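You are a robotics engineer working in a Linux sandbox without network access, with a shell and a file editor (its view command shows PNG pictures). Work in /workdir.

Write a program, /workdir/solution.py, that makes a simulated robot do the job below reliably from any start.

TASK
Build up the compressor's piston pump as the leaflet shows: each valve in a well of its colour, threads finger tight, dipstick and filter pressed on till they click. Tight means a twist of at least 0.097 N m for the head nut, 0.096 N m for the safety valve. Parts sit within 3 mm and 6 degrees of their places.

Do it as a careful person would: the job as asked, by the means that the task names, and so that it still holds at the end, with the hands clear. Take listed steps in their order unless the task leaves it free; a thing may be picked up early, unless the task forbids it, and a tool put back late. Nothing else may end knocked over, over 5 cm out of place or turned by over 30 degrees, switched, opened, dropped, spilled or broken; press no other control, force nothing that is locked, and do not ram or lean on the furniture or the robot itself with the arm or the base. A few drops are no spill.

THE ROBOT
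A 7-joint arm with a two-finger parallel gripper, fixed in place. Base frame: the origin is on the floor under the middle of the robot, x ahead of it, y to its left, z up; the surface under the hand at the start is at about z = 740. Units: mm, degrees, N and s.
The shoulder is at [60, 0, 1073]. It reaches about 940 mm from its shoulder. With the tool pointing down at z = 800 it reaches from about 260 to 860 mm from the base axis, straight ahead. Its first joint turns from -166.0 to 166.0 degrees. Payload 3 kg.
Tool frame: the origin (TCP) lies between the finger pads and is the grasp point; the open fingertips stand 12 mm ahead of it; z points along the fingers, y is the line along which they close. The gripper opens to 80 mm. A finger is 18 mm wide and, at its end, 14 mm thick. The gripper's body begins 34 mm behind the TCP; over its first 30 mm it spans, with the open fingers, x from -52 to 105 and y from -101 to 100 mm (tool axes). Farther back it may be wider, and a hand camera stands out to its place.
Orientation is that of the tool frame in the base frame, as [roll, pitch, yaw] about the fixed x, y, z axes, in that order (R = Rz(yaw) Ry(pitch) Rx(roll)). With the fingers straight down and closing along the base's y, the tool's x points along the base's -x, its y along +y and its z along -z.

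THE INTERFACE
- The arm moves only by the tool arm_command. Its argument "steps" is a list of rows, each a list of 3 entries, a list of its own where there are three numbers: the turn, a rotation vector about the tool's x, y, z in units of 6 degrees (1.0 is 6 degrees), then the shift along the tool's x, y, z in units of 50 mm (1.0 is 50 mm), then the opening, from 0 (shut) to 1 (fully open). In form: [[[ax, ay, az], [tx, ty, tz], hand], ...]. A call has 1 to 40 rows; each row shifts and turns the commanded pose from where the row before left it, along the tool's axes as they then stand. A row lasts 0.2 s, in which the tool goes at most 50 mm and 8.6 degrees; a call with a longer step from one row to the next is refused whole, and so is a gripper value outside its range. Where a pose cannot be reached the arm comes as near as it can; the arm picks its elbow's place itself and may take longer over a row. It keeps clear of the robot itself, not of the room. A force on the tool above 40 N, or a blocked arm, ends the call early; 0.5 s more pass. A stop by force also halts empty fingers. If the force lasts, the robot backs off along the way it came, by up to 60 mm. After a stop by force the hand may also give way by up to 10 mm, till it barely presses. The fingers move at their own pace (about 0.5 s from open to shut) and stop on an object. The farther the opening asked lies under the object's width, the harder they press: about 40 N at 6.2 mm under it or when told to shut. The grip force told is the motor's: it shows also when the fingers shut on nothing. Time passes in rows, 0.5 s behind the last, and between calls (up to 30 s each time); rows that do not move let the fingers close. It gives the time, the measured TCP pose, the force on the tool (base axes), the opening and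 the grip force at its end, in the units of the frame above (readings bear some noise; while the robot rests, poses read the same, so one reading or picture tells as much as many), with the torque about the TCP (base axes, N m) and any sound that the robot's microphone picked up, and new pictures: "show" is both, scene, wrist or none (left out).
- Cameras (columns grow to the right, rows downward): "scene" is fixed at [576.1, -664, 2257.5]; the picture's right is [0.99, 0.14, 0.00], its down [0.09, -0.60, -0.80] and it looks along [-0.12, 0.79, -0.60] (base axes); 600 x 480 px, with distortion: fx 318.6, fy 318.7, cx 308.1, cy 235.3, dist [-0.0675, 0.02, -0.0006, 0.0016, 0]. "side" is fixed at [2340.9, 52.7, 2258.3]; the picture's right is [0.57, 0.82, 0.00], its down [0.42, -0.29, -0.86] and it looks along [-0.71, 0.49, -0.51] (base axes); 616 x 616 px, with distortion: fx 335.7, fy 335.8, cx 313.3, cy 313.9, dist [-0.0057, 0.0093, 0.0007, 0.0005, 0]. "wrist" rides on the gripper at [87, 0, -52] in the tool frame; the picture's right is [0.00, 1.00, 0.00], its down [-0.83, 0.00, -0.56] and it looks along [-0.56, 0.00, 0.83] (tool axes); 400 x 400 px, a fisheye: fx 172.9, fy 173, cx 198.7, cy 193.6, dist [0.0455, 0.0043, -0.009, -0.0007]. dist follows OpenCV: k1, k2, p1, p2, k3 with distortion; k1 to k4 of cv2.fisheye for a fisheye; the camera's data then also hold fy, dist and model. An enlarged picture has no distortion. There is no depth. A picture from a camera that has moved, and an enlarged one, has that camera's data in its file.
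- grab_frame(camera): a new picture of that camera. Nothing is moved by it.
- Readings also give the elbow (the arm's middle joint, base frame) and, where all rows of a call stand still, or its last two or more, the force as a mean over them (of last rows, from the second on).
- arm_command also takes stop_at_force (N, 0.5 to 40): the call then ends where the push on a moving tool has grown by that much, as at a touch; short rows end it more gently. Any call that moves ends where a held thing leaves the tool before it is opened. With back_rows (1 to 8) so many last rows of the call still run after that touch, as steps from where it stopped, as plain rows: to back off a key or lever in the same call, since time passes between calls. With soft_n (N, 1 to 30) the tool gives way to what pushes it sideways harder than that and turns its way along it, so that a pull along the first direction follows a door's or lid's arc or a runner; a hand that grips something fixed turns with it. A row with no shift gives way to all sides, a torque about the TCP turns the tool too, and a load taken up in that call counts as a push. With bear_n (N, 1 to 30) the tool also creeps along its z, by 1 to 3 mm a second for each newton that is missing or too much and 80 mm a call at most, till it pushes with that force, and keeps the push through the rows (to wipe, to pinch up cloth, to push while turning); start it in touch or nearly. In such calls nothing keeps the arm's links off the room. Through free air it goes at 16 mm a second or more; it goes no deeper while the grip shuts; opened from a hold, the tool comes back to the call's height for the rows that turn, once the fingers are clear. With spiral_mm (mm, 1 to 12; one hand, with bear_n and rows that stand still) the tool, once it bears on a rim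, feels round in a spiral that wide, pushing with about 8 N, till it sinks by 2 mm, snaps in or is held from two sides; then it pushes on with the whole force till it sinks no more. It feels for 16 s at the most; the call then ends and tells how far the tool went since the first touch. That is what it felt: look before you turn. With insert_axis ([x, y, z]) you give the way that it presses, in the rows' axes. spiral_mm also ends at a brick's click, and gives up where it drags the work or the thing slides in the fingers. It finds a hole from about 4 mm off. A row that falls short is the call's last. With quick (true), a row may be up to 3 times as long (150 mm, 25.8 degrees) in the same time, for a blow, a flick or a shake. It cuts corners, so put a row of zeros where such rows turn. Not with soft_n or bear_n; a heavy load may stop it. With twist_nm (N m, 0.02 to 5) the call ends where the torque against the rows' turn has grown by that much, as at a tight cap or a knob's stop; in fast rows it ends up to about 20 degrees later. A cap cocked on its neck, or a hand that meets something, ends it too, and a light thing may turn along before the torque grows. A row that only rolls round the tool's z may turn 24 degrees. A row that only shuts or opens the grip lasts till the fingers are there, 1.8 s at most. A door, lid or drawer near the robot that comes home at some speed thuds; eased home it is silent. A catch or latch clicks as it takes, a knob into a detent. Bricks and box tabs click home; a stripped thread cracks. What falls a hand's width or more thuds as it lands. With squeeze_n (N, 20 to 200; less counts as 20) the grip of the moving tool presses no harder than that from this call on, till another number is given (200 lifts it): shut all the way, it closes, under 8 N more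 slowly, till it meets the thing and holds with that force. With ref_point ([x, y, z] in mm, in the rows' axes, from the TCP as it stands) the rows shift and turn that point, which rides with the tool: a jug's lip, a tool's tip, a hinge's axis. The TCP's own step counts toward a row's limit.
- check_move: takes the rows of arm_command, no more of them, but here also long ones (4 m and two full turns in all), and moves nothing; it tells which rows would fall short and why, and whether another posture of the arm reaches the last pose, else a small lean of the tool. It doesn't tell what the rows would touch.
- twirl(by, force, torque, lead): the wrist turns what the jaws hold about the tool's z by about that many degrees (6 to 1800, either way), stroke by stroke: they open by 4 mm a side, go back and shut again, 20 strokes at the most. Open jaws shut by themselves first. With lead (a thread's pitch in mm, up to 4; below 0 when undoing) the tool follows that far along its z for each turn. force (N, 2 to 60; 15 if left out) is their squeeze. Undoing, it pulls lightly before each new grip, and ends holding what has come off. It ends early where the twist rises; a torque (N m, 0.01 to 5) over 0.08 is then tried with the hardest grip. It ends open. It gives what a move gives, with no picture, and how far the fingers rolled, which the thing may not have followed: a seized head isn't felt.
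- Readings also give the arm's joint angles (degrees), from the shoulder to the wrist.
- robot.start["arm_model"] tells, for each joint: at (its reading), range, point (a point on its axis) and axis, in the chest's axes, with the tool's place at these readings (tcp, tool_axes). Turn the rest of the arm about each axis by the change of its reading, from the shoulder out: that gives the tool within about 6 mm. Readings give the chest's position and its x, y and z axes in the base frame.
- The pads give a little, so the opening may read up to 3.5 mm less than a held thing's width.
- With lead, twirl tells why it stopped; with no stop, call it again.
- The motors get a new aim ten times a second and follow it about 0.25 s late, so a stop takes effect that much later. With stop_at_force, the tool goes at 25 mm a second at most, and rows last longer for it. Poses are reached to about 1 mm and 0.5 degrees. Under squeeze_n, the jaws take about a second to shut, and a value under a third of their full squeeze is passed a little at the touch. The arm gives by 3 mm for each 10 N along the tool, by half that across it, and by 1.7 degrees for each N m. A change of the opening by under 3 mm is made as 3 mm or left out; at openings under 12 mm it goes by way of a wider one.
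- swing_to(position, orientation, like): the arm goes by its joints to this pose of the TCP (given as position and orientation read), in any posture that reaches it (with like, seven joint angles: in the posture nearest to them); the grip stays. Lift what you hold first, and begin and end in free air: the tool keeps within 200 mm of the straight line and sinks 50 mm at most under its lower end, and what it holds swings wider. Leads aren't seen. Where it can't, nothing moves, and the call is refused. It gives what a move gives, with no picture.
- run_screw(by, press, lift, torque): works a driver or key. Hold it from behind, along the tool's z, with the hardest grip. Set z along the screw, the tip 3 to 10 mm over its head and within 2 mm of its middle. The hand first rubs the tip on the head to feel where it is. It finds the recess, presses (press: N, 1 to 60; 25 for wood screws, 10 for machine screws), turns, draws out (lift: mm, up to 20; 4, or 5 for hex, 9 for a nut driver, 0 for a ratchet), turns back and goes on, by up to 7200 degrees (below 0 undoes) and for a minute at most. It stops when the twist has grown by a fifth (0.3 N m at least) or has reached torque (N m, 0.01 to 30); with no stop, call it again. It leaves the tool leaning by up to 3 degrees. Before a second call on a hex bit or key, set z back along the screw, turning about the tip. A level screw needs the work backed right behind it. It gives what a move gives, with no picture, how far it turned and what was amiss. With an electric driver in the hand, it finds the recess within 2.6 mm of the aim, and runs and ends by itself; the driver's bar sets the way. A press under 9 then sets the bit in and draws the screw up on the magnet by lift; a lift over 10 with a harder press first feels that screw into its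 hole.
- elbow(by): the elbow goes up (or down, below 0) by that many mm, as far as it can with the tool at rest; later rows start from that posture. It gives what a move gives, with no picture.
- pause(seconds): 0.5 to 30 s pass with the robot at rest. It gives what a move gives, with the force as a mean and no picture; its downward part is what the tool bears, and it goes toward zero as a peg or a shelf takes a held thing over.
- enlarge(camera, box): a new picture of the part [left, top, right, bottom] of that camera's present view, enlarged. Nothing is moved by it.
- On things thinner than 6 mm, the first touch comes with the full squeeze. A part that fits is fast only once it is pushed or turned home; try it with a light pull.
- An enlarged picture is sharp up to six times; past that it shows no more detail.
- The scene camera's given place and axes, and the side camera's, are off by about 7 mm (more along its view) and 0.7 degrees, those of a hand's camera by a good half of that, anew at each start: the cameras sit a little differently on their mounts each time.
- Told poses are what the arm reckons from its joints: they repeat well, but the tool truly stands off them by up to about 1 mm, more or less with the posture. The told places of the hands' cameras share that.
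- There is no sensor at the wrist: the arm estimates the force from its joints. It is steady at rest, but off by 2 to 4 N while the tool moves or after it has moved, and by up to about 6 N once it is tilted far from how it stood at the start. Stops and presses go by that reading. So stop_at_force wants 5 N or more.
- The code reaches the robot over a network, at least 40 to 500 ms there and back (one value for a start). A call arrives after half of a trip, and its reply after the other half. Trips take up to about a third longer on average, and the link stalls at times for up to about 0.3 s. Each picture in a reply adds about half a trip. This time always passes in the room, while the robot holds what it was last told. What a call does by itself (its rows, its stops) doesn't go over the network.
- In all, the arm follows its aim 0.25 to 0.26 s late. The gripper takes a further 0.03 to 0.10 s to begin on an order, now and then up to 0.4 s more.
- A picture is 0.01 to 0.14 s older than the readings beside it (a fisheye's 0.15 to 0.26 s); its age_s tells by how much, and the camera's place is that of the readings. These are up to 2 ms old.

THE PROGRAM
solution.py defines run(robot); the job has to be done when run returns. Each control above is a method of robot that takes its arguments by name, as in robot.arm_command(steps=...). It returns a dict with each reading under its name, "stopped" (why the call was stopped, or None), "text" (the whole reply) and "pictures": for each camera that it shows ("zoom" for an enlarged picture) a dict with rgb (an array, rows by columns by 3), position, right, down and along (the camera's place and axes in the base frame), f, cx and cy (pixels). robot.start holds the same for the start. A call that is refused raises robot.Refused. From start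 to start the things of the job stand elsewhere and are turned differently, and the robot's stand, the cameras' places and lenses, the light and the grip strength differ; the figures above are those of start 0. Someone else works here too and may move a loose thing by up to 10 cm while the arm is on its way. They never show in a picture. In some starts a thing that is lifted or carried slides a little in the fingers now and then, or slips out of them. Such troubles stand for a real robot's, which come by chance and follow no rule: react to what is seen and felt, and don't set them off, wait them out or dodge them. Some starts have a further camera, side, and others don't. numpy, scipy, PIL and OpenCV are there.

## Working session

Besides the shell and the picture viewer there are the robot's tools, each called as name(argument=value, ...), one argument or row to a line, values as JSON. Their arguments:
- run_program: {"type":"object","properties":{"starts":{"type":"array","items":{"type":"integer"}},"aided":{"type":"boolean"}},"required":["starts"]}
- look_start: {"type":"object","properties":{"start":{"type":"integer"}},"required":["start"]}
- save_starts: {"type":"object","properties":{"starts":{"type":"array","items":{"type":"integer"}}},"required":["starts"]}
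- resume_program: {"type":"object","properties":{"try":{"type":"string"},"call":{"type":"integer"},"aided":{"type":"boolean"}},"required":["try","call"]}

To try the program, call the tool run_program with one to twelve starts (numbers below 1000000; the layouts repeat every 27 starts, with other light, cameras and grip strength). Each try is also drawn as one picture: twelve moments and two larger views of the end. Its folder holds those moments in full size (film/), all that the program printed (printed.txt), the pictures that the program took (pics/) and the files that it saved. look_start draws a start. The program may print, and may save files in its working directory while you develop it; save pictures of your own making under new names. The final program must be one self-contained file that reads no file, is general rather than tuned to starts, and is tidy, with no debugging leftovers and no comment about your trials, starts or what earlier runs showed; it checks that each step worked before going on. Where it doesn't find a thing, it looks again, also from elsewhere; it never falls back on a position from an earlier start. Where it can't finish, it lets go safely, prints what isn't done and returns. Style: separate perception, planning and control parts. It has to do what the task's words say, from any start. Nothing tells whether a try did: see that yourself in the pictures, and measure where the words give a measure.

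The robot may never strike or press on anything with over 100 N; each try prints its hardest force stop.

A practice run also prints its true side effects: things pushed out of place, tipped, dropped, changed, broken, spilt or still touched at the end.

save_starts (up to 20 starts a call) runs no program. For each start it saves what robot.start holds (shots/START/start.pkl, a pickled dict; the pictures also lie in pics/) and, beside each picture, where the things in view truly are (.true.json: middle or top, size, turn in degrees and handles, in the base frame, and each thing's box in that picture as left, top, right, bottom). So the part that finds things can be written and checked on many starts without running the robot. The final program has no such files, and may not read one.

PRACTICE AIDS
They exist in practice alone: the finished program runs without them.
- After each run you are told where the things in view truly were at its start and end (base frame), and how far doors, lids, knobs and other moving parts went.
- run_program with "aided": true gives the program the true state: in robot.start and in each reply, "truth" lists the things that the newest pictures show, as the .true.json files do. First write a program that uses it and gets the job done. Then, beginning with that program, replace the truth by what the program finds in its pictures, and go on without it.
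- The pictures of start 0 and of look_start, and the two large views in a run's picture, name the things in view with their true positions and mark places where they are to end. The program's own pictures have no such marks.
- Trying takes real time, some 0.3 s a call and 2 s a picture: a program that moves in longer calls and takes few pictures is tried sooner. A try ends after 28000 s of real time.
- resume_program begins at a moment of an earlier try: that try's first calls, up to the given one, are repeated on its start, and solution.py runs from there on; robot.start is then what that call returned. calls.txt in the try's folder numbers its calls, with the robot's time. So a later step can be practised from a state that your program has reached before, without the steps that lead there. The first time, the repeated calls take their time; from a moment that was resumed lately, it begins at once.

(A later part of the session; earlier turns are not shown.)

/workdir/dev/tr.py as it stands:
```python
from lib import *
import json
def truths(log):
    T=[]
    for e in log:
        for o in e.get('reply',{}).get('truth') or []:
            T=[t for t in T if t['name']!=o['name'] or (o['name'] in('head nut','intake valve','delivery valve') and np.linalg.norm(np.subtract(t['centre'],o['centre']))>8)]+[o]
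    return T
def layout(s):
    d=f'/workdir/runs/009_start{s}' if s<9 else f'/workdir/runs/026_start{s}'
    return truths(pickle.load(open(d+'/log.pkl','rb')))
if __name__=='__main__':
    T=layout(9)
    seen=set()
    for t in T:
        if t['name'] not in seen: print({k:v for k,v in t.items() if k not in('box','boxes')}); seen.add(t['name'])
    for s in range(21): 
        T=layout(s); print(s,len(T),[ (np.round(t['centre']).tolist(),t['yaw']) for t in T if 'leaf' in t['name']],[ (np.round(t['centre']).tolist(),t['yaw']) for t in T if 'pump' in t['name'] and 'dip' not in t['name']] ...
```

```bash
cd /workdir; cat src/a_geometry.py src/c_models.py src/c_q_kinds.py
```

```text
"""Builds up the compressor's piston pump as its leaflet shows.

The hand camera finds the pump and its parts by their colours, and measures them by their edges.
Each part is taken, measured again between the fingers, fitted and checked in its seat. One that
has slipped out or been moved is searched for and taken anew.

Geometry, shapes, models and kinds come first; then perception, planning, control and the job.
Lengths are in mm, angles in degrees and forces in N.
"""
import copy
import functools
import itertools
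from dataclasses import dataclass, field

import cv2
import numpy as np
from scipy.ndimage import maximum_filter1d, minimum_filter1d
from scipy.spatial.transform import Rotation

# ======================================================================================
# Geometry
# ======================================================================================

X, Y, Z = np.eye(3)


def turn(vector):
    """The rotation matrix of a rotation vector in degrees."""
    return Rotation.from_rotvec(vector, degrees=True).as_matrix()


def turn_vector(matrix):
    return Rotation.from_matrix(matrix).as_rotvec(degrees=True)


def unit(vector):
    return vector / np.maximum(np.linalg.norm(vector, axis=-1, keepdims=True), 1e-9)


def heading(angle):
    """The level unit vector at this angle from the base's x."""
    return np.array([np.cos(np.radians(angle)), np.sin(np.radians(angle)), 0.0])


def bearing(vector):
    return np.degrees(np.arctan2(vector[1], vector[0]))


def apart(points, point):
    """Distances on the level."""
    return np.linalg.norm((points - point)[..., :2], axis=-1)


def wrap(angle, period=360.0):
    return (angle + period / 2) % period - period / 2


def swing(start, end):
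    """The shortest rotation vector that takes one unit vector to another."""
    normal = np.cross(start, end)
    return unit(normal) * np.degrees(np.arctan2(np.linalg.norm(normal), start @ end))


def fingers_down(azimuth):
    """The tool's axes with the fingers straight down and the hand camera facing that way."""
    return turn(azimuth * Z) @ np.diag([-1.0, 1.0, -1.0])


class Pose:
    """A rigid placement. With @ it places another pose, or points."""

    def __init__(self, position=(0, 0, 0), axes=None):
        self.p = np.array(position, float)
        self.R = np.eye(3) if axes is None else np.array(axes, float)

    @classmethod
    def level(cls, position, yaw):
        return cls(position, turn(yaw * Z))

    def __matmul__(self, other):
        if isinstance(other, Pose):
            return Pose(self.R @ other.p + self.p, self.R @ other.R)
        return np.asarray(other, float) @ self.R.T + self.p

    def inverse(self):
        return Pose(-self.R.T @ self.p, self.R.T)

    def shifted(self, offset):
        """This pose moved along the axes that it is given in."""
        return Pose(self.p + offset, self.R)

    def nudged(self, step):
        """This pose moved along its own axes (step[:3]) and turned about them (step[3:])."""
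        return self @ Pose(step[:3], turn(step[3:]))

    def angle_to(self, other):
        return np.linalg.norm(turn_vector(self.R.T @ other.R))

    @property
    def yaw(self):
        return bearing(self.R[:, 0])

    @property
    def tilt(self):
        return np.degrees(np.arccos(np.clip(self.R[2, 2], -1, 1)))


# ======================================================================================
# Models: the hand, the pump and its parts
# ======================================================================================

SHOULDER = np.array([60.0, 0.0, 1073.0])
FINGERTIP = 12.0  # how far the fingertips stand ahead of the TCP
FULL_OPENING = 80.0
PALM = [Solid((-13, -97, -34), (13, 97, -37)), Solid((-17, -101, -37), (17, 101, -44)),
        Solid((-20, -102, -44), (20, 102, -64)),
        Solid((-25, -100, -64), (25, 100, -90)), Solid((-31, -98, -90), (31, 104, -116)),
        Solid((-52, -17, -45), (-20, 17, -84)), Solid((-38, -88, -116), (38, 100, -150)),
        post(46, -230, -116), post(49, -294, -230)]
LENS = np.array([87.0, 0.0, -52.0])
CAMERA = [Body(Shape([block(25, 26, -12.5, 12.5)]), Pose((92.5, 0, -68), turn(-34 * Y))),
          Body(Shape([block(60, 10, -5, 5)]), Pose((54, 0, -85), turn(-20 * Y)))]
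# In the wrist's frame z is the axis of the sixth joint, and x points along the forearm.
WRIST_SKIN = np.vstack([post(50, -46, 128).skin(8), Solid((0, -35, 55), (170, 35, 122)).skin(10),
                        post(56, 120, 330).skin(12)[:, ::-1]])


def hand_shape(opening):
    """The hand in the tool's frame. Its edges are those of the dark pads on the light fingers."""
    solids, edges = [], []
    for side in (1, -1):
        def across(y):
            return side * (opening / 2 + y)
        solids += [Solid((-9, across(0), -6), (9, across(14), FINGERTIP)),
                   Solid((-10, across(8.5), -15), (10, across(20), -6)),
                   Solid((-10.5, across(12), -34), (10.5, across(26), -15))]
        for start, end, look in (((8.75, across(9.37), -5), (8.75, across(9.37), 9), DARK),
                                 ((-6.7, across(8.2), -6), (5.7, across(8.2), -6), DARK),
                                 ((8.75, across(8.4), -6), (8.75, across(2), -6), EITHER),
                                 ((-8.8, across(1), -6), (-8.8, across(7.4), -6), EITHER),
                                 ((8.75, across(13), 9.05), (8.75, across(1), 9.05), EITHER)):
            edges.append(segment(*(start, end)[::side], look, spacing=0.8))
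    return Shape(solids + PALM, edges)


@functools.lru_cache
def hand_skin(opening):
    """Points all over the hand and its camera, in the tool's frame."""
    return np.vstack([solid.skin(7 if solid in PALM else 3) for solid in hand_shape(opening).solids]
                     + [body.pose @ body.shape.skin(4) for body in CAMERA])


# The pump's frame: the origin is the middle of the deck, x points at the dipstick's hole.
# A part's frame has the pump's axes when it is fitted, and its origin in its underside.
DECK_HEIGHT = 112.0
SHELF = -47.0  # the top of the crankcase
STUDS = [(56.0, -19.0), (-51.0, 19.0), (-56.0, -19.0), (51.0, 19.0)]
STUD_TOP = 48.8
OIL_HOLE = (97.3, 0.0, -56.7)
WELLS = [(x, y) for y in (12.5, -12.5) for x in (20.0, -20.0)]
BOSS, SPIGOT = 24.0, -17.0


def slab(height, edges, solids=()):
    """One of the layers that go over the four studs."""
    holes = [ring(4.3, height, DARK, x, y) for x, y in STUDS]
    if height > 5:
        edges = [*edges, rectangle(132.2, 56.3, 0, cut=9), *[ring(4.3, 0, EITHER, x, y) for x, y in STUDS]]
    return Shape([block(132, 56, 0, height), *solids],
                 [rectangle(132.2, 56.3, height, cut=9), *holes, *edges])


def turned(posts, edges, solids=()):
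    """A part made of posts, given as radius, bottom and top, one upon the other."""
    posts = [post(*sizes) for sizes in posts]
    return Shape([*posts, *solids], edges, flanks=posts)


PUMP = Shape(
    [block(132, 56, -8, -0.7), block(138, 66, SHELF, -8), block(150, 87.5, -105.5, SHELF),
     block(245, 125, -DECK_HEIGHT, -105.5), block(38, 46, -105.5, OIL_HOLE[2], x=94),
     block(34, 60, -105.5, -56, x=-92), block(34, 44, -105.5, -42, x=-92),
     block(21, 10, -105.5, -73, 45, -44),
     *[post(8, -105.5, -100, x, y) for x in (-108, 108) for y in (-49, 49)],
     *[post(4, 0, STUD_TOP - 1.3, x, y) for x, y in STUDS]],
    [rectangle(132.2, 56.3, -0.7, cut=10), ring(5.9, OIL_HOLE[2], DARK, x=OIL_HOLE[0]),
     *[ring(17.9, -0.7, DARK, x) for x in (-20, 20)],
     *[ring(2.7, STUD_TOP, EITHER, x, y) for x, y in STUDS]])
COPPER_GASKET = slab(1.5, [ring(17.7, 1.5, EITHER, x) for x in (-20, 20)])
HEAD_GASKET = slab(1.5, [rectangle(67.5, 22.3, 1.5, EITHER, 2, y=y) for y in (-12.7, 12.7)])
VALVE_PLATE = slab(10, [*[ring(11, 10, DARK, x, y) for x, y in WELLS],
                        *[rectangle(9.8, 11.8, 10, EITHER, 1, 1.9 * x, y) for x, y in WELLS]])
HEAD = slab(26, [ring(9.8, 39.2, EITHER, BOSS), ring(5.15, 39.2, DARK, BOSS),
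                 ring(4.25, 54.2, DARK, SPIGOT), ring(5.7, 54.2, EITHER, SPIGOT)],
            [post(10, 26, 39.2, BOSS), post(12, 26, 41.5, SPIGOT), post(7, 41.5, 53.5, SPIGOT)])
VALVE = turned([(10, 0, 5.8), (8.5, 5.8, 13.5)],
               [ring(9.15, 0), ring(10, 0.3), ring(10, 5.8), ring(8.5, 5.8), ring(8.5, 13.5), ring(2.65, 15.05)])
NUT_BODY = Hexagon(13, 0, 10, 0.47)
NUT_OUTSIDE = Shape([NUT_BODY], [NUT_BODY.edges])
NUT = Shape([NUT_BODY], [NUT_BODY.edges, ring(4.3, 10), ring(5, 0)])  # its underside is countersunk
SAFETY_VALVE = turned([(6.45, 22, 37.8), (3.4, 37.8, 43.5)],
                      [hexagon(17, 10), hexagon(17, 21.8), ridges(17, 11, 21), ring(6.45, 37.8),
                       ring(3.3, 44)], [post(5, 0, 10), post(8.5, 10, 21.8)])
DIPSTICK = turned([(1.85, -35, -11), (5.15, -7.5, 0), (10, 0, 4.1), (7, 4.1, 38)],
                  [ring(1, -35.8), ring(3, -10.8), ring(10, 0), ring(10, 4.1), ring(7, 38), ring(5.1, 40)])
FILTER_BASE = Shape([post(25, 0, 4.3), post(21.9, 4.3, 10.8), post(9.9, 4.3, 16.8), post(9, 16.8, 17.8)],
                    [ring(25, 0), ring(25, 4.35), ring(22, 11.1),
                     ring(9, 17.85, BRIGHT), ring(7.3, 17.85, DARK), ring(7.2, 0)])
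ELEMENT = turned([(18, 0, 22)], [ring(18, 0), ring(18, 22, BRIGHT), ring(10.65, 22, DARK), ring(10.65, 0)])
COVER = turned([(24.95, 0, 23.7)],
               [ring(24.95, 0), ring(23, 0), ring(24.95, 23.7), ring(24, 26.7),
                ring(16, 28.35, BRIGHT), ring(11.9, 28.35, DARK)],
               [post(23.8, 23.7, 26.7), post(15.8, 26.7, 28.2)])
BLOCK = Shape([block(48, 116, 0, 40, y=30)], [rectangle(47, 115, z, cut=4, y=30) for z in (0, 40)])
UNSEEN = Shape([post(2, -60, 1)])  # something that a fingertip has met
GASKET_REST = Shape([block(14, 96, -14, -0.5, x) for x in (-43, 43)])
LEAFLET = Shape([*[Solid((-218, low / 2 - 5, low), (218, 200, high))
                   for low, high in itertools.pairwise([0, 7, 14, 22, 32, *range(44, 265, 22)])],
                 block(1500, 20, 0, 450, y=200)])  # with the bench's backboard behind it


# ======================================================================================
# Kinds: the colours by which things are told from the bench and from each other
# ======================================================================================

# A paint's tone is how much pinker, warmer and brighter than the bench it looks, in logarithms.
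PAINTS = {"shade": (0.0, 0.07, -0.5), "mint": (-0.09, -0.08, 0.7), "copper": (0.16, 0.58, 0.4),
          "wood": (0.19, 0.3, 0.1), "brass": (0.0, 0.55, 0.25), "yellow": (-0.2, 0.7, 0.5),
          "straw": (0.0, 0.3, 0.5), "blue": (0.28, -0.4, 0.2), "red": (0.63, 0.45, 0.08),
          "light": (0.21, 0.03, 0.95), "grey": (0.21, 0.03, 0.35), "dusky": (0.21, 0.02, -0.1),
          "dark": (0.21, 0.04, -1.0), "bore": (0.03, 0.4, -0.9)}
ROUND = 0.0  # the period of a thing that is the same after any turn


def dots(xs, ys, z):
    return np.array([(x, y, z) for x in xs for y in ys], float)


def circle(radius, z):
    return np.array([radius * heading(angle) + z * Z for angle in range(0, 360, 30)])


class Look:
    """How a thing looks in one posture, in a level frame on what bears it.

    Its coats are paints, each with the points that have it; the first tells most. The points
    around it show the bench. It looks the same after a turn by period.
    """

    def __init__(self, resting, period, coats, around):
        self.resting, self.period, self.around = resting, period, around
        self.points = np.vstack([points for _, points in coats])
        self.paints = [paint for paint, points in coats for _ in points]
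        self.size = np.ptp(self.points[:, :2], axis=0).max()


def look_from_above(shape, coats, resting, period):
    """The look of a shape with these coats: a paint all over, and then paints within solids."""
    body = Body(shape, resting)
    corners = resting @ shape.skin(3)
    low, high = corners.min(0), corners.max(0)
    spacing, gap = min(10, np.sqrt(np.prod((high - low)[:2]) / 90)), 3 + min(high[2] - low[2], 30) / 3
    counts = np.ceil((np.maximum(-low, high)[:2] + gap) / spacing) + 1
    points = dots(*[np.arange(-count, count + 1) * spacing for count in counts], high[2] + 1)
    for _ in range(40):
        points[:, 2] = np.maximum(points[:, 2] - body.distance(points), low[2] - 5)
    hit = body.distance(points) < 0.2
    apart = np.linalg.norm(points[:, None, :2] - corners[:, :2], axis=2).min(1)
    around = points[~hit & (apart > gap) & (apart < gap + spacing)] * (1, 1, 0) + min(high[2] / 2, 15) * Z
    for azimuth in range(0, 360, 90):
        hit &= ~body.hides(points, 1000 * Z + 350 * heading(azimuth))
    paints = np.where(hit, coats[0], None)
    for paint, solid in coats[1:]:
        paints[hit & (solid.distance(resting.inverse() @ points) < 0.3)] = paint

    def inmost_first(has_it):
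        depths = np.linalg.norm(points[has_it, None, :2] - points[~has_it, :2], axis=2).min(1)
        return points[has_it][np.argsort(-depths)]
    order = sorted(dict.fromkeys(paints[hit]), key=lambda paint: -np.sum(paints == paint)
                   * np.linalg.norm(np.multiply(PAINTS[paint], (2, 1, 0.2))) ** 2)
    return Look(resting, period, [(paint, inmost_first(paints == paint)) for paint in order], around)


@dataclass(eq=False)
class Kind:
    """A sort of thing. It has its first look at the start, and any of them after a fall."""
    name: str
    shape: Shape
    looks: list
    count: int = 1
    period: float = 360.0  # it is the same after this turn about its axis
    lies: bool = False  # it cannot be stood on the bench
    brink: float = 180.0  # let go at a greater tilt than this, it falls on its back


def painted(name, shape, coats, tilts=(0,), count=1, period=ROUND, first=(), **traits):
    """A kind whose looks follow from its coats, one for each tilt at which it comes to rest."""
    looks = list(first)
    for tilt in tilts:
        axes = turn(tilt * (X if period == 360 else Y)) @ turn(30 * Z if period == 60 else 0 * Z)
        skin = Pose(axes=axes) @ shape.skin(3)
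        resting = Pose(-np.r_[(skin.min(0) + skin.max(0))[:2] / 2, skin[:, 2].min()], axes)
        looks.append(look_from_above(shape, coats, resting, 360 if tilt % 180 else period))
    return Kind(name, shape, looks, count, period, **traits)


def gasket_kind(name, shape, paint, openings):
    coats = [paint, *STUD_HOLES, *[("shade", opening) for opening in openings]]
    on_its_rest = look_from_above(shape, coats, Pose(14 * Z), 360)
    return painted(name, shape, coats, period=360, first=[on_its_rest])


def leaflet_look(side):
    """One lower corner of the leaflet."""
    along, rise = side * np.arange(204, 0, -25), np.array([(0, 0.53 * z, z) for z in (10, 30, 50)])
    return Look(Pose(), 360, [("grey", dots(along, [3], 6)), ("grey", rise + side * 205 * X)],
                np.vstack([dots(along, [-9], 0), *[rise + side * x * X for x in (222, 232, 242)]]))


STUD_HOLES = [("shade", post(4, -1, 27, x, y)) for x, y in STUDS]
PUMP_KIND = Kind("pump", PUMP, [look_from_above(PUMP, [
    "grey", ("dark", block(140, 68, -47, -7)), ("red", block(224, 90, -100, -47.5)),
    ("dark", block(34, 62, -100, -40, x=-92)), ("dark", post(5.9, -60, -50, OIL_HOLE[0])),
    ("light", block(134, 58, -2, 50))], Pose(DECK_HEIGHT * Z), 360)])
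LEAFLET_KIND = Kind("leaflet", LEAFLET, [leaflet_look(1), leaflet_look(-1)])
BLOCK_LOOK = look_from_above(BLOCK, ["wood"], Pose(), 360)
COPPER_KIND = gasket_kind("copper gasket", COPPER_GASKET, "copper", [post(17.7, -1, 3, x) for x in (-20, 20)])
MINT_KIND = gasket_kind("head gasket", HEAD_GASKET, "mint", [block(67, 22, -1, 3, y=y) for y in (-12.7, 12.7)])
GASKET_KINDS = [COPPER_KIND, MINT_KIND]
PLATE_KIND = painted("valve plate", VALVE_PLATE, [
    "light", *STUD_HOLES, *[("blue" if y > 0 else "red", mark) for x, y in WELLS
                            for mark in (post(11, 4, 11, x, y), block(10, 12, 9, 11, 1.9 * x, y))]],
    (0, 180), period=360)
HEAD_KIND = painted("cylinder head", HEAD, [
    "light", *STUD_HOLES, ("bore", post(5, 30, 60, BOSS)), ("bore", post(4, 30, 60, SPIGOT))],
    (0, 90, -90, 127, -127), period=360)
VALVE_KINDS = {colour: painted(f"{colour} valve", VALVE, [
    "light", (colour, post(9, 6.3, 14)), ("light", post(2.5, 13, 14))], (0, 101, 180), count=2)
    for colour in ("blue", "red")}
NUT_KIND = painted("head nut", NUT, ["brass", ("bore", post(3.6, -1, 11))], (0, 90, 180), count=4, period=60)
SAFETY_KIND = painted("safety valve", SAFETY_VALVE, ["brass", ("red", post(4, 38.4, 45))], (0, 90), period=60, first=[
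    Look(Pose(31 * Z), ROUND, [("brass", np.outer(range(66, 44, -2), Z)), ("brass", circle(6, 50)),
                               ("red", circle(1.5, 74)), ("wood", circle(18, 40))], circle(55, 30))], lies=True)
DIPSTICK_KIND = painted("dipstick", DIPSTICK, ["yellow", ("light", post(3, -40, -11.5))], (95, 0), lies=True)
BASE_KIND = painted("filter base", FILTER_BASE, ["dark"], (0, 180))
ELEMENT_KIND = painted("filter element", ELEMENT, [
    "light", ("straw", post(19, 2, 20)), ("bore", post(10.3, -1, 23))], (0, 90))
COVER_KIND = painted("filter cover", COVER, [
    "dark", ("dusky", post(26, 26, 29)), ("light", post(16, 27, 29)), ("dusky", post(11.8, 27, 29))],
    (0, 90, 180), brink=89)
BENCH_KINDS = [LEAFLET_KIND, COPPER_KIND, MINT_KIND, PLATE_KIND, HEAD_KIND, SAFETY_KIND, COVER_KIND,
               BASE_KIND, ELEMENT_KIND, DIPSTICK_KIND, *VALVE_KINDS.values(), NUT_KIND]
```

```bash
cd /workdir; sed -n 1,330p src/e_planning.py
```

```text
# ======================================================================================
# Planning
# ======================================================================================

ALOFT = 1035.0  # the tool travels at this height, over everything on the bench,
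ALOFT_RADIUS = 700.0  # and no farther than this from the shoulder
SCREW_LIFT = 2.2  # a screwed part is turned this much higher up than it is taken
SEATED = 2.0  # a part that is no farther over its seat than this sits in it
EASY_TWIST = 45.0  # the middle of the wrist's range, as a twist against the arm's bearing


def radius_of(point):
    return np.hypot(*(point - SHOULDER)[:2])


def polar_pose(angle, radius, height, twist=0.0, lean=0.0):
    """A tool pose as seen from the shoulder. A lean above zero points the fingers outward."""
    position = SHOULDER * (1, 1, 0) + radius * heading(angle) + height * Z
    return Pose(position, turn(angle * Z) @ turn(-lean * Y) @ fingers_down(twist))


def twist_of(tool):
    """How far the hand is turned about its fingers, against the arm's bearing."""
    upright = turn(swing(tool.R[:, 2], -Z)) @ tool.R
    return wrap(bearing(-upright[:, 0]) - bearing(tool.p - SHOULDER) - EASY_TWIST) + EASY_TWIST


def poses_between(start, goal, spacing=15.0, degrees=8.0):
    """Poses on the straight way to a goal, with the hand turning the way that the wrist can."""
    ends = np.array([np.r_[tool.p, swing(-Z, tool.R[:, 2]), bearing(tool.p - SHOULDER) + twist_of(tool)]
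                     for tool in (start, goal)])
    change = ends[1] - ends[0]
    count = max(np.hypot(*change[:2]) / spacing, np.linalg.norm(change[3:]) / degrees)
    return [Pose(row[:3], turn(row[3:6]) @ fingers_down(row[6]))
            for row in np.linspace(*ends, int(count) + 2)]


class Kinematics:
    """The arm's chain of joints, and its postures with the elbow up."""

    MARGIN = 6.0
    LEAST_BEND = 32.0  # an elbow that is straighter than this follows badly

    def __init__(self, start):
        model = start["arm_model"]
        chest = Pose(start["chest position"], np.array(start["chest axes"]).T)
        self.zero, self.range = np.array(model["at"]), np.array(model["range"], float)
        self.range += (self.MARGIN, -self.MARGIN)
        self.range[3, 0] = self.LEAST_BEND
        self.points, self.axes = chest @ model["point"], np.array(model["axis"]) @ chest.R.T
        self.tool = chest @ Pose(model["tcp"], np.array(model["tool_axes"]).T)

    def chain(self, angles):
        """The joints' points and axes, and the tool's pose, at these angles."""
        moved, points, axes = Pose(), [], []
        for point, axis, change in zip(self.points, self.axes, np.radians(angles - self.zero)):
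            points.append(moved @ point)
            axes.append(moved.R @ axis)
            rotation = cv2.Rodrigues(axis * change)[0]
            moved = moved @ Pose(point - rotation @ point, rotation)
        return np.array(points), np.array(axes), moved @ self.tool

    def posture(self, tool):
        """The joint angles for a tool pose, or None where it is out of easy reach."""
        angles = np.array([bearing(tool.p - SHOULDER), 20, 0, 100, 0, 60, -twist_of(tool)])
        free = [0, 1, 3, 4, 5, 6]
        for _ in range(25):
            points, axes, reached = self.chain(angles)
            miss = np.r_[(tool.p - reached.p) / 300, cv2.Rodrigues(tool.R @ reached.R.T)[0][:, 0]]
            if np.abs(miss).max() < 1e-3:
                within = (angles >= self.range[:, 0]) & (angles <= self.range[:, 1])
                return angles if within.all() else None
            slopes = np.c_[np.cross(axes, reached.p - points) / 300, axes][free]
            step = np.degrees(np.linalg.solve(slopes @ slopes.T + 1e-4 * np.eye(6), slopes @ miss))
            angles[free] += step / max(1.0, np.abs(step).max() / 20)
        return None

    def wrist_skin(self, angles):
        """Points all over the wrist and the forearm."""
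        points, axes, _ = self.chain(angles)
        along = axes[4] * np.sign(axes[4] @ (points[3] - points[5]))
        return Pose(points[5], np.c_[along, np.cross(axes[5], along), axes[5]]) @ WRIST_SKIN

    def is_smooth(self, way):
        """Whether the arm can follow these poses without its wrist flipping over."""
        postures = [angles for angles in map(self.posture, way) if angles is not None]
        return np.all(np.abs(np.diff(postures, axis=0)) < 20)

    def ascent(self, tool, start=None):
        """The way from a pose up to where the arm may swing, and the posture there, or None.

        Where the posture at the start is given, the wrist does not flip over on that way.
        """
        straight = (tool.shifted(max(0.0, z - tool.p[2]) * Z) for z in (970, 930, 890))
        clear = next((pose for pose in straight if self.posture(pose) is not None), None)
        inward = -heading(bearing(tool.p - SHOULDER))
        for shift in (0, 40, -40, 80, -80, -120, 130, -170) if clear else ():
            shift += max(0.0, radius_of(tool.p) - ALOFT_RADIUS)
            above = tool.shifted(shift * inward + max(0.0, ALOFT - tool.p[2]) * Z)
            angles = self.posture(above)
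            if angles is not None and (start is None or np.abs(angles - start).max() < 80):
                return clear, above, angles
        return None


@dataclass(eq=False)
class Grasp:
    """The tool's pose in a part's frame, the part's width there, and what speaks against it."""
    pose: Pose
    width: float
    cost: float
    floor: float  # the fingertips stay this far over the part's lowest point
    roll: float  # the hand comes in tipped sideways by this much
    skew: float  # the part turns by this much as the jaws shut on it,
    rake: float  # and one finger draws it this far to the middle

    @property
    def opening(self):
        return self.width + 11 + 2 * abs(self.rake)

    def settled(self, part):
        """The pose that a part takes as the jaws shut."""
        return part.pose @ Pose.level((0, 0, 0), self.skew) @ Pose(self.rake * Y)

    def at(self, part):
        """The tool's pose on a part."""
        tool, reach = self.settled(part) @ self.pose @ Pose(axes=turn(self.roll * X)), self.opening / 2 + 14
        tips = tool @ dots((-9, 9), (-reach, reach), FINGERTIP)
        return tool.shifted(max(0.0, part.bottom + self.floor - tips[:, 2].min()) * Z)

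    def hold(self, part):
        """The part's pose in the tool's frame once the jaws have shut."""
        lift = (self.settled(part) @ self.pose).inverse() @ self.at(part).p
        return (self.pose @ Pose(lift * (1, 0, 1))).inverse()


def grasps(height, width, leans=(0,), shifts=(0,), rolls=(0,), skews=(0,), rakes=(0,), floors=(1.5,),
           azimuths=(0,), cost=0):
    """All grasps with these leans, shifts, rolls, skews and rakes, each either way."""
    signed = [sorted({sign * value for value in values for sign in (1, -1)})
              for values in (leans, shifts, rolls, skews, rakes)]
    found = []
    for lean, shift, roll, skew, rake, floor, azimuth in itertools.product(*signed, floors, azimuths):
        pose = Pose((shift, 0, height), fingers_down(azimuth) @ turn(lean * Y))
        oddness = (8 * abs(shift) / width + abs(roll) / 8 + abs(skew) / 8 + 2 * abs(rake) ** 0.5
                   + 2 * floors.index(floor))
        found.append(Grasp(pose, width, cost + oddness, floor, roll, skew, rake))
    return found


def slab_grasps(height, *args, **options):
    return grasps(height, 56, *args, azimuths=(0, 180), **options)


def by_its_ends(length, tilt=90):
    """The grasps of a part that lies at this tilt in which the jaws shut along its axis."""
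    return [Grasp(Pose(length / 2 * Z, fingers_down(0) @ turn(side * Y) @ turn(spin * Z) @ turn(lean * Y)),
                  length, cost=0, floor=1.5, roll=0, skew=0, rake=0)
            for side, spin, lean in itertools.product((tilt, -tilt), (90, -90), range(-30, 31, 15))]


def at_arms_length(height, width, shift):
    """The grasps with the very fingertips, leaning and tipped, for a part that is hard to reach."""
    return [grasp for grasp in grasps(height, width, range(24, 46, 3), (shift,), (0, 8, 15), cost=4)
            if grasp.pose.p[0] * grasp.pose.R[0, 2] < 0]


def side_on(choices):
    """The grasps in which the hand camera does not look along the part's axis."""
    return [grasp for grasp in choices if abs(unit(grasp.pose @ CAMERA[0].pose.p - grasp.pose.p)[2]) < 0.88]


@dataclass(eq=False)
class Step:
    """One part and how it is fitted. Heights count from its seat."""
    kind: Kind
    seat: tuple  # in the pump's frame
    entry: float  # the height at which the part may first touch
    rest: float  # the height to which it is lowered
    fitting: list  # the grasps with which it can be fitted
    spare: list  # the grasps with which it can be moved to a better place, or set upright
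    squeeze: float = 40.0
    gap: float = 5.0  # how far each finger opens when it lets go
    sinks: float = 2.0  # if it catches no higher than this over its rest, it slides home when let go
    finish: str = "lay"  # or "press" or "screw"
    turns: int = 0  # the length of its thread
    twist: float = 0.0  # what counts as tight, in N m

    @property
    def spin(self):
        """How far the part may be turned in its seat before it looks the same again."""
        return {360: 1, 60: 30, ROUND: 0}[self.kind.period]

    def height_in(self, seat, pose):
        """How high a part with this pose is over its seat, or infinity if it is aside or askew."""
        off = seat.inverse() @ pose
        is_turned = self.kind.period == 360 and abs(off.yaw) > 4
        return np.inf if np.hypot(*off.p[:2]) > 2.2 or off.tilt > 4.5 or is_turned else abs(off.p[2])


def leaflet_steps():
    """The leaflet's steps in their order."""
    slight, steep, any_lean = range(0, 50, 5), range(36, 145, 9), range(0, 181, 6)
    gasket = [*slab_grasps(7, (0, 10, 20, 30), (0, 10, 20), (0, 4), floors=(-6,)),
              *slab_grasps(0, (33,), (0, 8), (0, 5, 10, 15), floors=(0,), cost=4),
              *slab_grasps(0, (0, 20), (0, 8), floors=(0,), cost=16)]
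    astray = gasket + slab_grasps(7, slight, (0, 25, 50), floors=(-6, 0), cost=16)
    dipstick = [*grasps(20, 14, steep), *grasps(2, 20, steep, floors=(2, 7.5), cost=2),
                *grasps(-23, 3.7, steep, floors=(3,), cost=5)]
    valve = [*grasps(8, 19, any_lean, (0, 3), floors=(1.5, 7.5, 9)),
             *grasps(8, 19, any_lean, (0, 3), rakes=(14, 24)), *by_its_ends(15, 101)]
    nut = [*grasps(6, 13, any_lean, (0, 3), skews=(0, 15, 30)),
           *grasps(6, 13, range(0, 25, 3), (0, 3), skews=(0, 15, 30), rakes=(15, 27)), *by_its_ends(10)]
    by_its_bosses = grasps(37.5, 63, range(60, 121, 6), (2.5,), azimuths=(90, 270), cost=3)
    head = [*slab_grasps(25, range(0, 181, 8), (0, 15, 30), (0, 5, 10)),
            *[grasp for grasp in by_its_bosses if grasp.pose.p[0] > 0]]
    return [
        Step(COPPER_KIND, (0, 0, 0), STUD_TOP, 8, gasket, astray, squeeze=20),
        Step(DIPSTICK_KIND, OIL_HOLE, 36, 1.5, side_on(grasps(22, 14, (50, 57, 64, 85, 90))),
             side_on(dipstick), squeeze=200, finish="press"),
        Step(PLATE_KIND, (0, 0, 1.5), STUD_TOP - 1.5, 0, slab_grasps(14, (0, 12)),
             slab_grasps(8, any_lean, (0, 20, 38, 52), (0, 4), rakes=(0, 6), floors=(1.5, 4)), sinks=6),
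        *[Step(VALVE_KINDS["blue" if y > 0 else "red"], (x, y, 5.5), 6, 0, grasps(19.5, 17), valve,
               gap=2, sinks=6.5)
          for x, y in WELLS],
        Step(MINT_KIND, (0, 0, 11.5), STUD_TOP - 11.5, 8, gasket, astray, squeeze=20),
        Step(HEAD_KIND, (0, 0, 13), STUD_TOP - 13, 0, slab_grasps(25) + slab_grasps(27, (12,)),
             head, squeeze=200, sinks=4),
        *[Step(NUT_KIND, (x, y, 39), STUD_TOP - 39, 8.2, grasps(13.5, 13), nut, gap=2.75,
               finish="screw", turns=6, twist=0.097)
          for x, y in STUDS],
        Step(SAFETY_KIND, (BOSS, 0, 44), 8.2, 3.6,
             [*grasps(24, 17, range(0, 36, 7), rolls=(0, 7), skews=(0, 15), floors=(12,)),
              *grasps(21, 17, range(45, 91, 9), skews=(30,), cost=2)],
             grasps(17, 17, steep, skews=(30,)) + grasps(31, 13, any_lean, skews=(0, 30), cost=3),
             gap=3, finish="screw", turns=3, twist=0.096),
        Step(BASE_KIND, (SPIGOT, 0, 55), 12.2, 1.5, grasps(23.5, 19), grasps(6, 49, any_lean),
             squeeze=200, finish="press"),
        Step(ELEMENT_KIND, (SPIGOT, 0, 60.3), 12.7, 0, grasps(22, 36),
             grasps(13, 36, any_lean, floors=(1.5, 8)) + by_its_ends(22) + at_arms_length(19, 36, 8), squeeze=20),
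        Step(COVER_KIND, (SPIGOT, 0, 60.3), 22, 1.5, grasps(20, 50),
             grasps(15, 50, any_lean, floors=(1.5, 8)), squeeze=200, finish="press")]


@dataclass
class Plan:
    """A part is taken as if it had the pose source, for its seat at the pose target or to be put down."""
    grasp: Grasp
    source: Pose
    target: Pose = None


@dataclass
class Nudge:
    """The shut fingers go from the pose tool by a shift, beside a part or bearing on it."""
    tool: Pose
    shift: np.ndarray
    bears: bool


def slide(part, point, shift):
    """The stages by which a part slides and turns on the level as one of its points is moved."""
    inertia, stages = np.sum(np.ptp(part.corners(), axis=0)[:2] ** 2) / 12, [part]
    for share in (0, 0.25, 0.5, 0.75):
        pivot = point + share * shift
        lever = (pivot - stages[-1].middle) * (1, 1, 0)
        yaw = np.degrees(np.cross(lever, shift / 4)[2] / (inertia + lever @ lever))
        stages.append(Body(part.shape, Pose.level(pivot + shift / 4, yaw) @ stages[-1].pose.shifted(-pivot)))
    return stages[1:]


def alike(pose, period):
    """The poses in which a thing with this period is the same as in this one."""
    return [pose @ Pose.level((0, 0, 0), yaw) for yaw in np.arange(0, 360, period or 15)]


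def best_of(rated):
    """Of pairs of a rating (or None) and a choice, the one that is rated best, or two Nones."""
    return max((pair for pair in rated if pair[0] is not None), key=lambda pair: pair[0],
               default=(None, None))


def release(kind, hold, opening):
    """How best to let go of a part so held, on the bench: a cost, the hand's lean and the part's drop.

    A part that has fallen over is turned as far upright as the hand can lean, and tips the rest.
    """
    leans = np.arange(-90, 91, 1.5)
    ups = (fingers_down(0) @ turn(np.outer(leans, Y)))[:, 2]
    skin = hand_skin(opening)[::3]
    lowest = (skin @ ups.T - np.where(skin[:, 2:] > -7, 0.5, 5)).min(0)
    drops = np.maximum((hold @ kind.shape.skin(3) @ ups.T).min(0) - lowest, 0)
    tilts = np.degrees(np.arccos(np.clip(ups @ hold.R[:, 2], -1, 1)))
    rests = np.array([look.resting.tilt for look in kind.looks])
    goal = rests.max() if kind.lies else 0
    results = goal if kind.lies else rests[np.abs(tilts[:, None] + 15 - rests).argmin(1)]
    results = np.where(tilts > kind.brink, 180, results)
    costs = np.abs(results - goal) / 3 + np.abs(tilts - results) / 6 + drops / 2 + np.abs(leans) / 20
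    best = np.argmin(costs)
    return costs[best], leans[best], drops[best]


def rests_so(kind, pose, level):
    """Whether a part that is let go in this pose will stay as it is."""
    return (Body(kind.shape, pose).bottom < level + 7
            and any(abs(look.resting.tilt - pose.tilt) < 4 for look in kind.looks))


class Planner:
    """Chooses poses of the hand that are in reach and clear of everything in the scene."""

    AMPLE = 12.0  # more room round the hand than this is no better
    BEST = 6 * AMPLE ** 0.5
    HEADROOM = 18.0  # what is carried keeps this far over other things
    LOW = 50.0  # a way that climbs no more than this is a low one

    def __init__(self, kinematics, scene):
        self.kinematics, self.scene = kinematics, scene
        self.letdowns = []  # the poses that the hand has gone for in vain in the present step

    def rate(self, tool, opening, part=None, least=1.2):
        """How good a pose of the hand is, or None where it will not do."""
        skin = hand_skin(opening)
        points = tool @ skin
        if np.min(points[:, 2] - np.where(skin[:, 2] > -7, -1, 2.5)) < self.scene.level:
            return None
        room = self.scene.room(points, self.AMPLE, part)
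        angles = self.kinematics.posture(tool) if room >= least else None
```

```bash
cd /workdir; sed -n 60,175p runs/066_start253/calls.txt | cut -c1-200; ls runs/066_start253/pics | sed -n 1,400p | tr '\n' ' ' | cut -c1-3000; cat dev/sheet.py
```

```text
60 57.3 s enlarge
61 57.7 s enlarge
62 60.4 s swing_to
63 60.5 s enlarge
64 61.7 s enlarge
65 62.1 s enlarge
66 62.4 s enlarge
67 63.1 s enlarge
68 67.2 s swing_to
69 67.4 s enlarge
70 67.9 s enlarge
71 70.9 s swing_to
72 71.0 s enlarge
73 71.3 s enlarge
74 95.0 s swing_to
75 97.4 s arm_command
76 97.5 s enlarge
77 101.6 s arm_command
78 103.0 s arm_command
79 104.4 s arm_command
80 104.6 s enlarge
81 106.6 s check_move
82 113.6 s arm_command
83 115.0 s arm_command
84 116.7 s arm_command
85 118.3 s arm_command
86 120.4 s arm_command
87 123.2 s arm_command
88 126.2 s swing_to
89 129.4 s arm_command
90 129.6 s enlarge
91 133.4 s arm_command
92 134.8 s arm_command
93 136.3 s arm_command
94 136.4 s enlarge
95 138.1 s check_move
96 141.5 s arm_command
97 142.9 s arm_command
98 144.6 s arm_command
99 146.0 s arm_command
100 148.0 s arm_command
101 150.5 s arm_command
102 153.1 s swing_to
103 155.5 s arm_command
104 155.6 s enlarge
105 159.4 s arm_command
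106 161.1 s arm_command
107 162.5 s arm_command
108 162.6 s enlarge
109 163.6 s check_move
110 165.6 s arm_command
111 167.0 s arm_command
112 169.4 s arm_command
113 170.9 s arm_command
114 172.9 s swing_to
115 173.0 s enlarge
116 173.3 s enlarge
117 174.3 s enlarge
118 177.8 s swing_to
119 186.8 s arm_command
120 186.9 s enlarge
121 189.2 s arm_command
122 192.1 s swing_to
123 201.1 s arm_command
124 201.2 s enlarge
125 213.2 s arm_command
126 215.8 s swing_to
127 218.0 s arm_command
128 218.1 s enlarge
129 222.0 s arm_command
130 223.8 s arm_command
131 225.2 s arm_command
132 225.4 s enlarge
133 227.7 s check_move
134 236.3 s arm_command
135 237.5 s arm_command
136 239.9 s arm_command
137 241.5 s arm_command
138 242.9 s arm_command
139 244.9 s arm_command
140 247.2 s arm_command
141 248.2 s swing_to
142 250.6 s arm_command
143 250.7 s enlarge
144 253.4 s arm_command
145 254.8 s arm_command
146 257.1 s swing_to
147 257.2 s enlarge
148 257.4 s enlarge
149 258.4 s enlarge
150 261.9 s swing_to
151 271.5 s arm_command
152 271.6 s enlarge
153 273.8 s arm_command
154 276.8 s swing_to
155 286.3 s arm_command
156 286.4 s enlarge
157 295.0 s arm_command
158 296.9 s swing_to
159 299.3 s arm_command
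160 299.4 s enlarge
161 303.1 s arm_command
162 306.3 s arm_command
163 307.3 s arm_command
164 308.9 s arm_command
165 310.0 s arm_command
166 311.4 s arm_command
167 314.0 s arm_command
168 315.4 s arm_command
169 318.6 s swing_to
170 318.7 s enlarge
171 319.0 s enlarge
172 319.9 s enlarge
173 323.5 s swing_to
174 333.1 s arm_command
175 333.2 s enlarge
000_scene.json 000_scene.png 000_side.json 000_side.png 000_wrist.json 000_wrist.png 002_zoom.json 002_zoom.png 003_zoom.json 003_zoom.png 006_zoom.json 006_zoom.png 008_zoom.json 008_zoom.png 011_zoom.json 011_zoom.png 012_zoom.json 012_zoom.png 014_zoom.json 014_zoom.png 015_zoom.json 015_zoom.png 016_zoom.json 016_zoom.png 020_zoom.json 020_zoom.png 024_zoom.json 024_zoom.png 027_zoom.json 027_zoom.png 031_zoom.json 031_zoom.png 034_zoom.json 034_zoom.png 035_zoom.json 035_zoom.png 036_zoom.json 036_zoom.png 037_zoom.json 037_zoom.png 038_zoom.json 038_zoom.png 039_zoom.json 039_zoom.png 040_zoom.json 040_zoom.png 041_zoom.json 041_zoom.png 042_zoom.json 042_zoom.png 043_zoom.json 043_zoom.png 044_zoom.json 044_zoom.png 046_zoom.json 046_zoom.png 047_zoom.json 047_zoom.png 048_zoom.json 048_zoom.png 050_zoom.json 050_zoom.png 051_zoom.json 051_zoom.png 053_zoom.json 053_zoom.png 054_zoom.json 054_zoom.png 055_zoom.json 055_zoom.png 056_zoom.json 056_zoom.png 057_zoom.json 057_zoom.png 058_zoom.json 058_zoom.png 059_zoom.json 059_zoom.png 062_zoom.json 062_zoom.png 063_zoom.json 063_zoom.png 064_zoom.json 064_zoom.png 065_zoom.json 065_zoom.png 067_zoom.json 067_zoom.png 068_zoom.json 068_zoom.png 070_zoom.json 070_zoom.png 071_zoom.json 071_zoom.png 073_zoom.json 073_zoom.png 074_zoom.json 074_zoom.png 075_zoom.json 075_zoom.png 077_zoom.json 077_zoom.png 078_zoom.json 078_zoom.png 081_zoom.json 081_zoom.png 082_zoom.json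 082_zoom.png 084_zoom.json 084_zoom.png 085_zoom.json 085_zoom.png 089_zoom.json 089_zoom.png 094_zoom.json 094_zoom.png 107_zoom.json 107_zoom.png 112_zoom.json 112_zoom.png 124_zoom.json 124_zoom.png 129_zoom.json 129_zoom.png 137_zoom.json 137_zoom.png 138_zoom.json 138_zoom.png 139_zoom.json 139_zoom.png 143_zoom.json 143_zoom.png 148_zoom.json 148_zoom.png 153_zoom.json 153_zoom.png 158_zoom.json 158_zoom.png 171_zoom.json 171_zoom.png 175_zoom.json 175_zoom.png 176_zoom.json 176_zoom.png 177_zoom.json 177_zoom.png 181_zoom.json 181_zoom.png 186_zoom.json 186_zoom.png 190_zoom.json 190_zoom.png 201_zoom.json 201_zoom.png 202_zoom.json 202_zoom.png 203_zoom.json 203_zoom.png 207_zoom.json 207_zoom.png 212_zoom.json 212_zoom.png 217_zoom.json 217_zoom.png 228_zoom.json 228_zoom.png 229_zoom.json 229_zoom.png 230_zoom.json 230_zoom.png 233_zoom.json 233_zoom.png 238_zoom.json 238_zoom.png 243_zoom.json 243_zoom.png 254_zoom.json 254_zoom.png 255_zoom.json 255_zoom.png 256_zoom.json 256_zoom.png 259_zoom.json 259_zoom.png 264_zoom.json 264_zoom.png 268_zoom.json 268_zoom.png 279_zoom.json 279_zoom.png 280_zoom.json 280_zoom.png 281_zoom.json 281_zoom.png 284_zoom.json 284_zoom.png 289_zoom.json 289_zoom.png 293_zoom.json 293_zoom.png 304_zoom.json 304_zoom.png 305_zoom.json 305_zoom.png 306_zoom.json 306_zoom.png 309_zoom.json 309_zoom.png 314_zoom.json 314_zoom.png 318_zoom.json 318_zoom.png 329_zoom.json 329_zoom.png 330_zoom.json 330_zoom.png 331_zoom.json 331_zoom.png 334_zoom.json 334_zoom.png 338_zoom.json 338_zoom.png
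from tr import *
S=[9,10,11,13,14,15,16,17,19,20]
rows={n:[] for n in ['head nut','intake valve','delivery valve','pleated element','filter base','filter cover','safety valve','pump dipstick','valve plate','cylinder head']}
for s in S:
    P,log=runpics(f'/workdir/runs/026_start{s}'); P=[p for p in P if 'survey' in p.tags]; T=truths(log)
    for n in rows:
        t=[t for t in T if t['name']==n]
        if not t: rows[n].append(np.zeros((160,160,3),np.uint8)); continue
        t=t[0]; c=np.array([*t['centre'][:2],t['foot_top_z'][1] if n not in('cylinder head','pump dipstick') else 766 if n[0]=='c' else 755])
        ok=[p for p in P if p.shows(c[None])[0]] or P
        p=min(ok,key=lambda p:np.linalg.norm(p.camera.p[:2]-c[:2])); w=160 if n in('valve plate','cylinder head') else 120 if 'dip' in n else 80 
        rows[n].append(cv2.resize(rect(p,Pose.level(c,t['yaw']),w,w,w/160),(160,160)))
cv2.imwrite('/workdir/view/a.png',np.vstack([np.hstack(r) for r in rows.values()])[...,::-1]); print(P[0].rgb.shape,P[0].focal)
```

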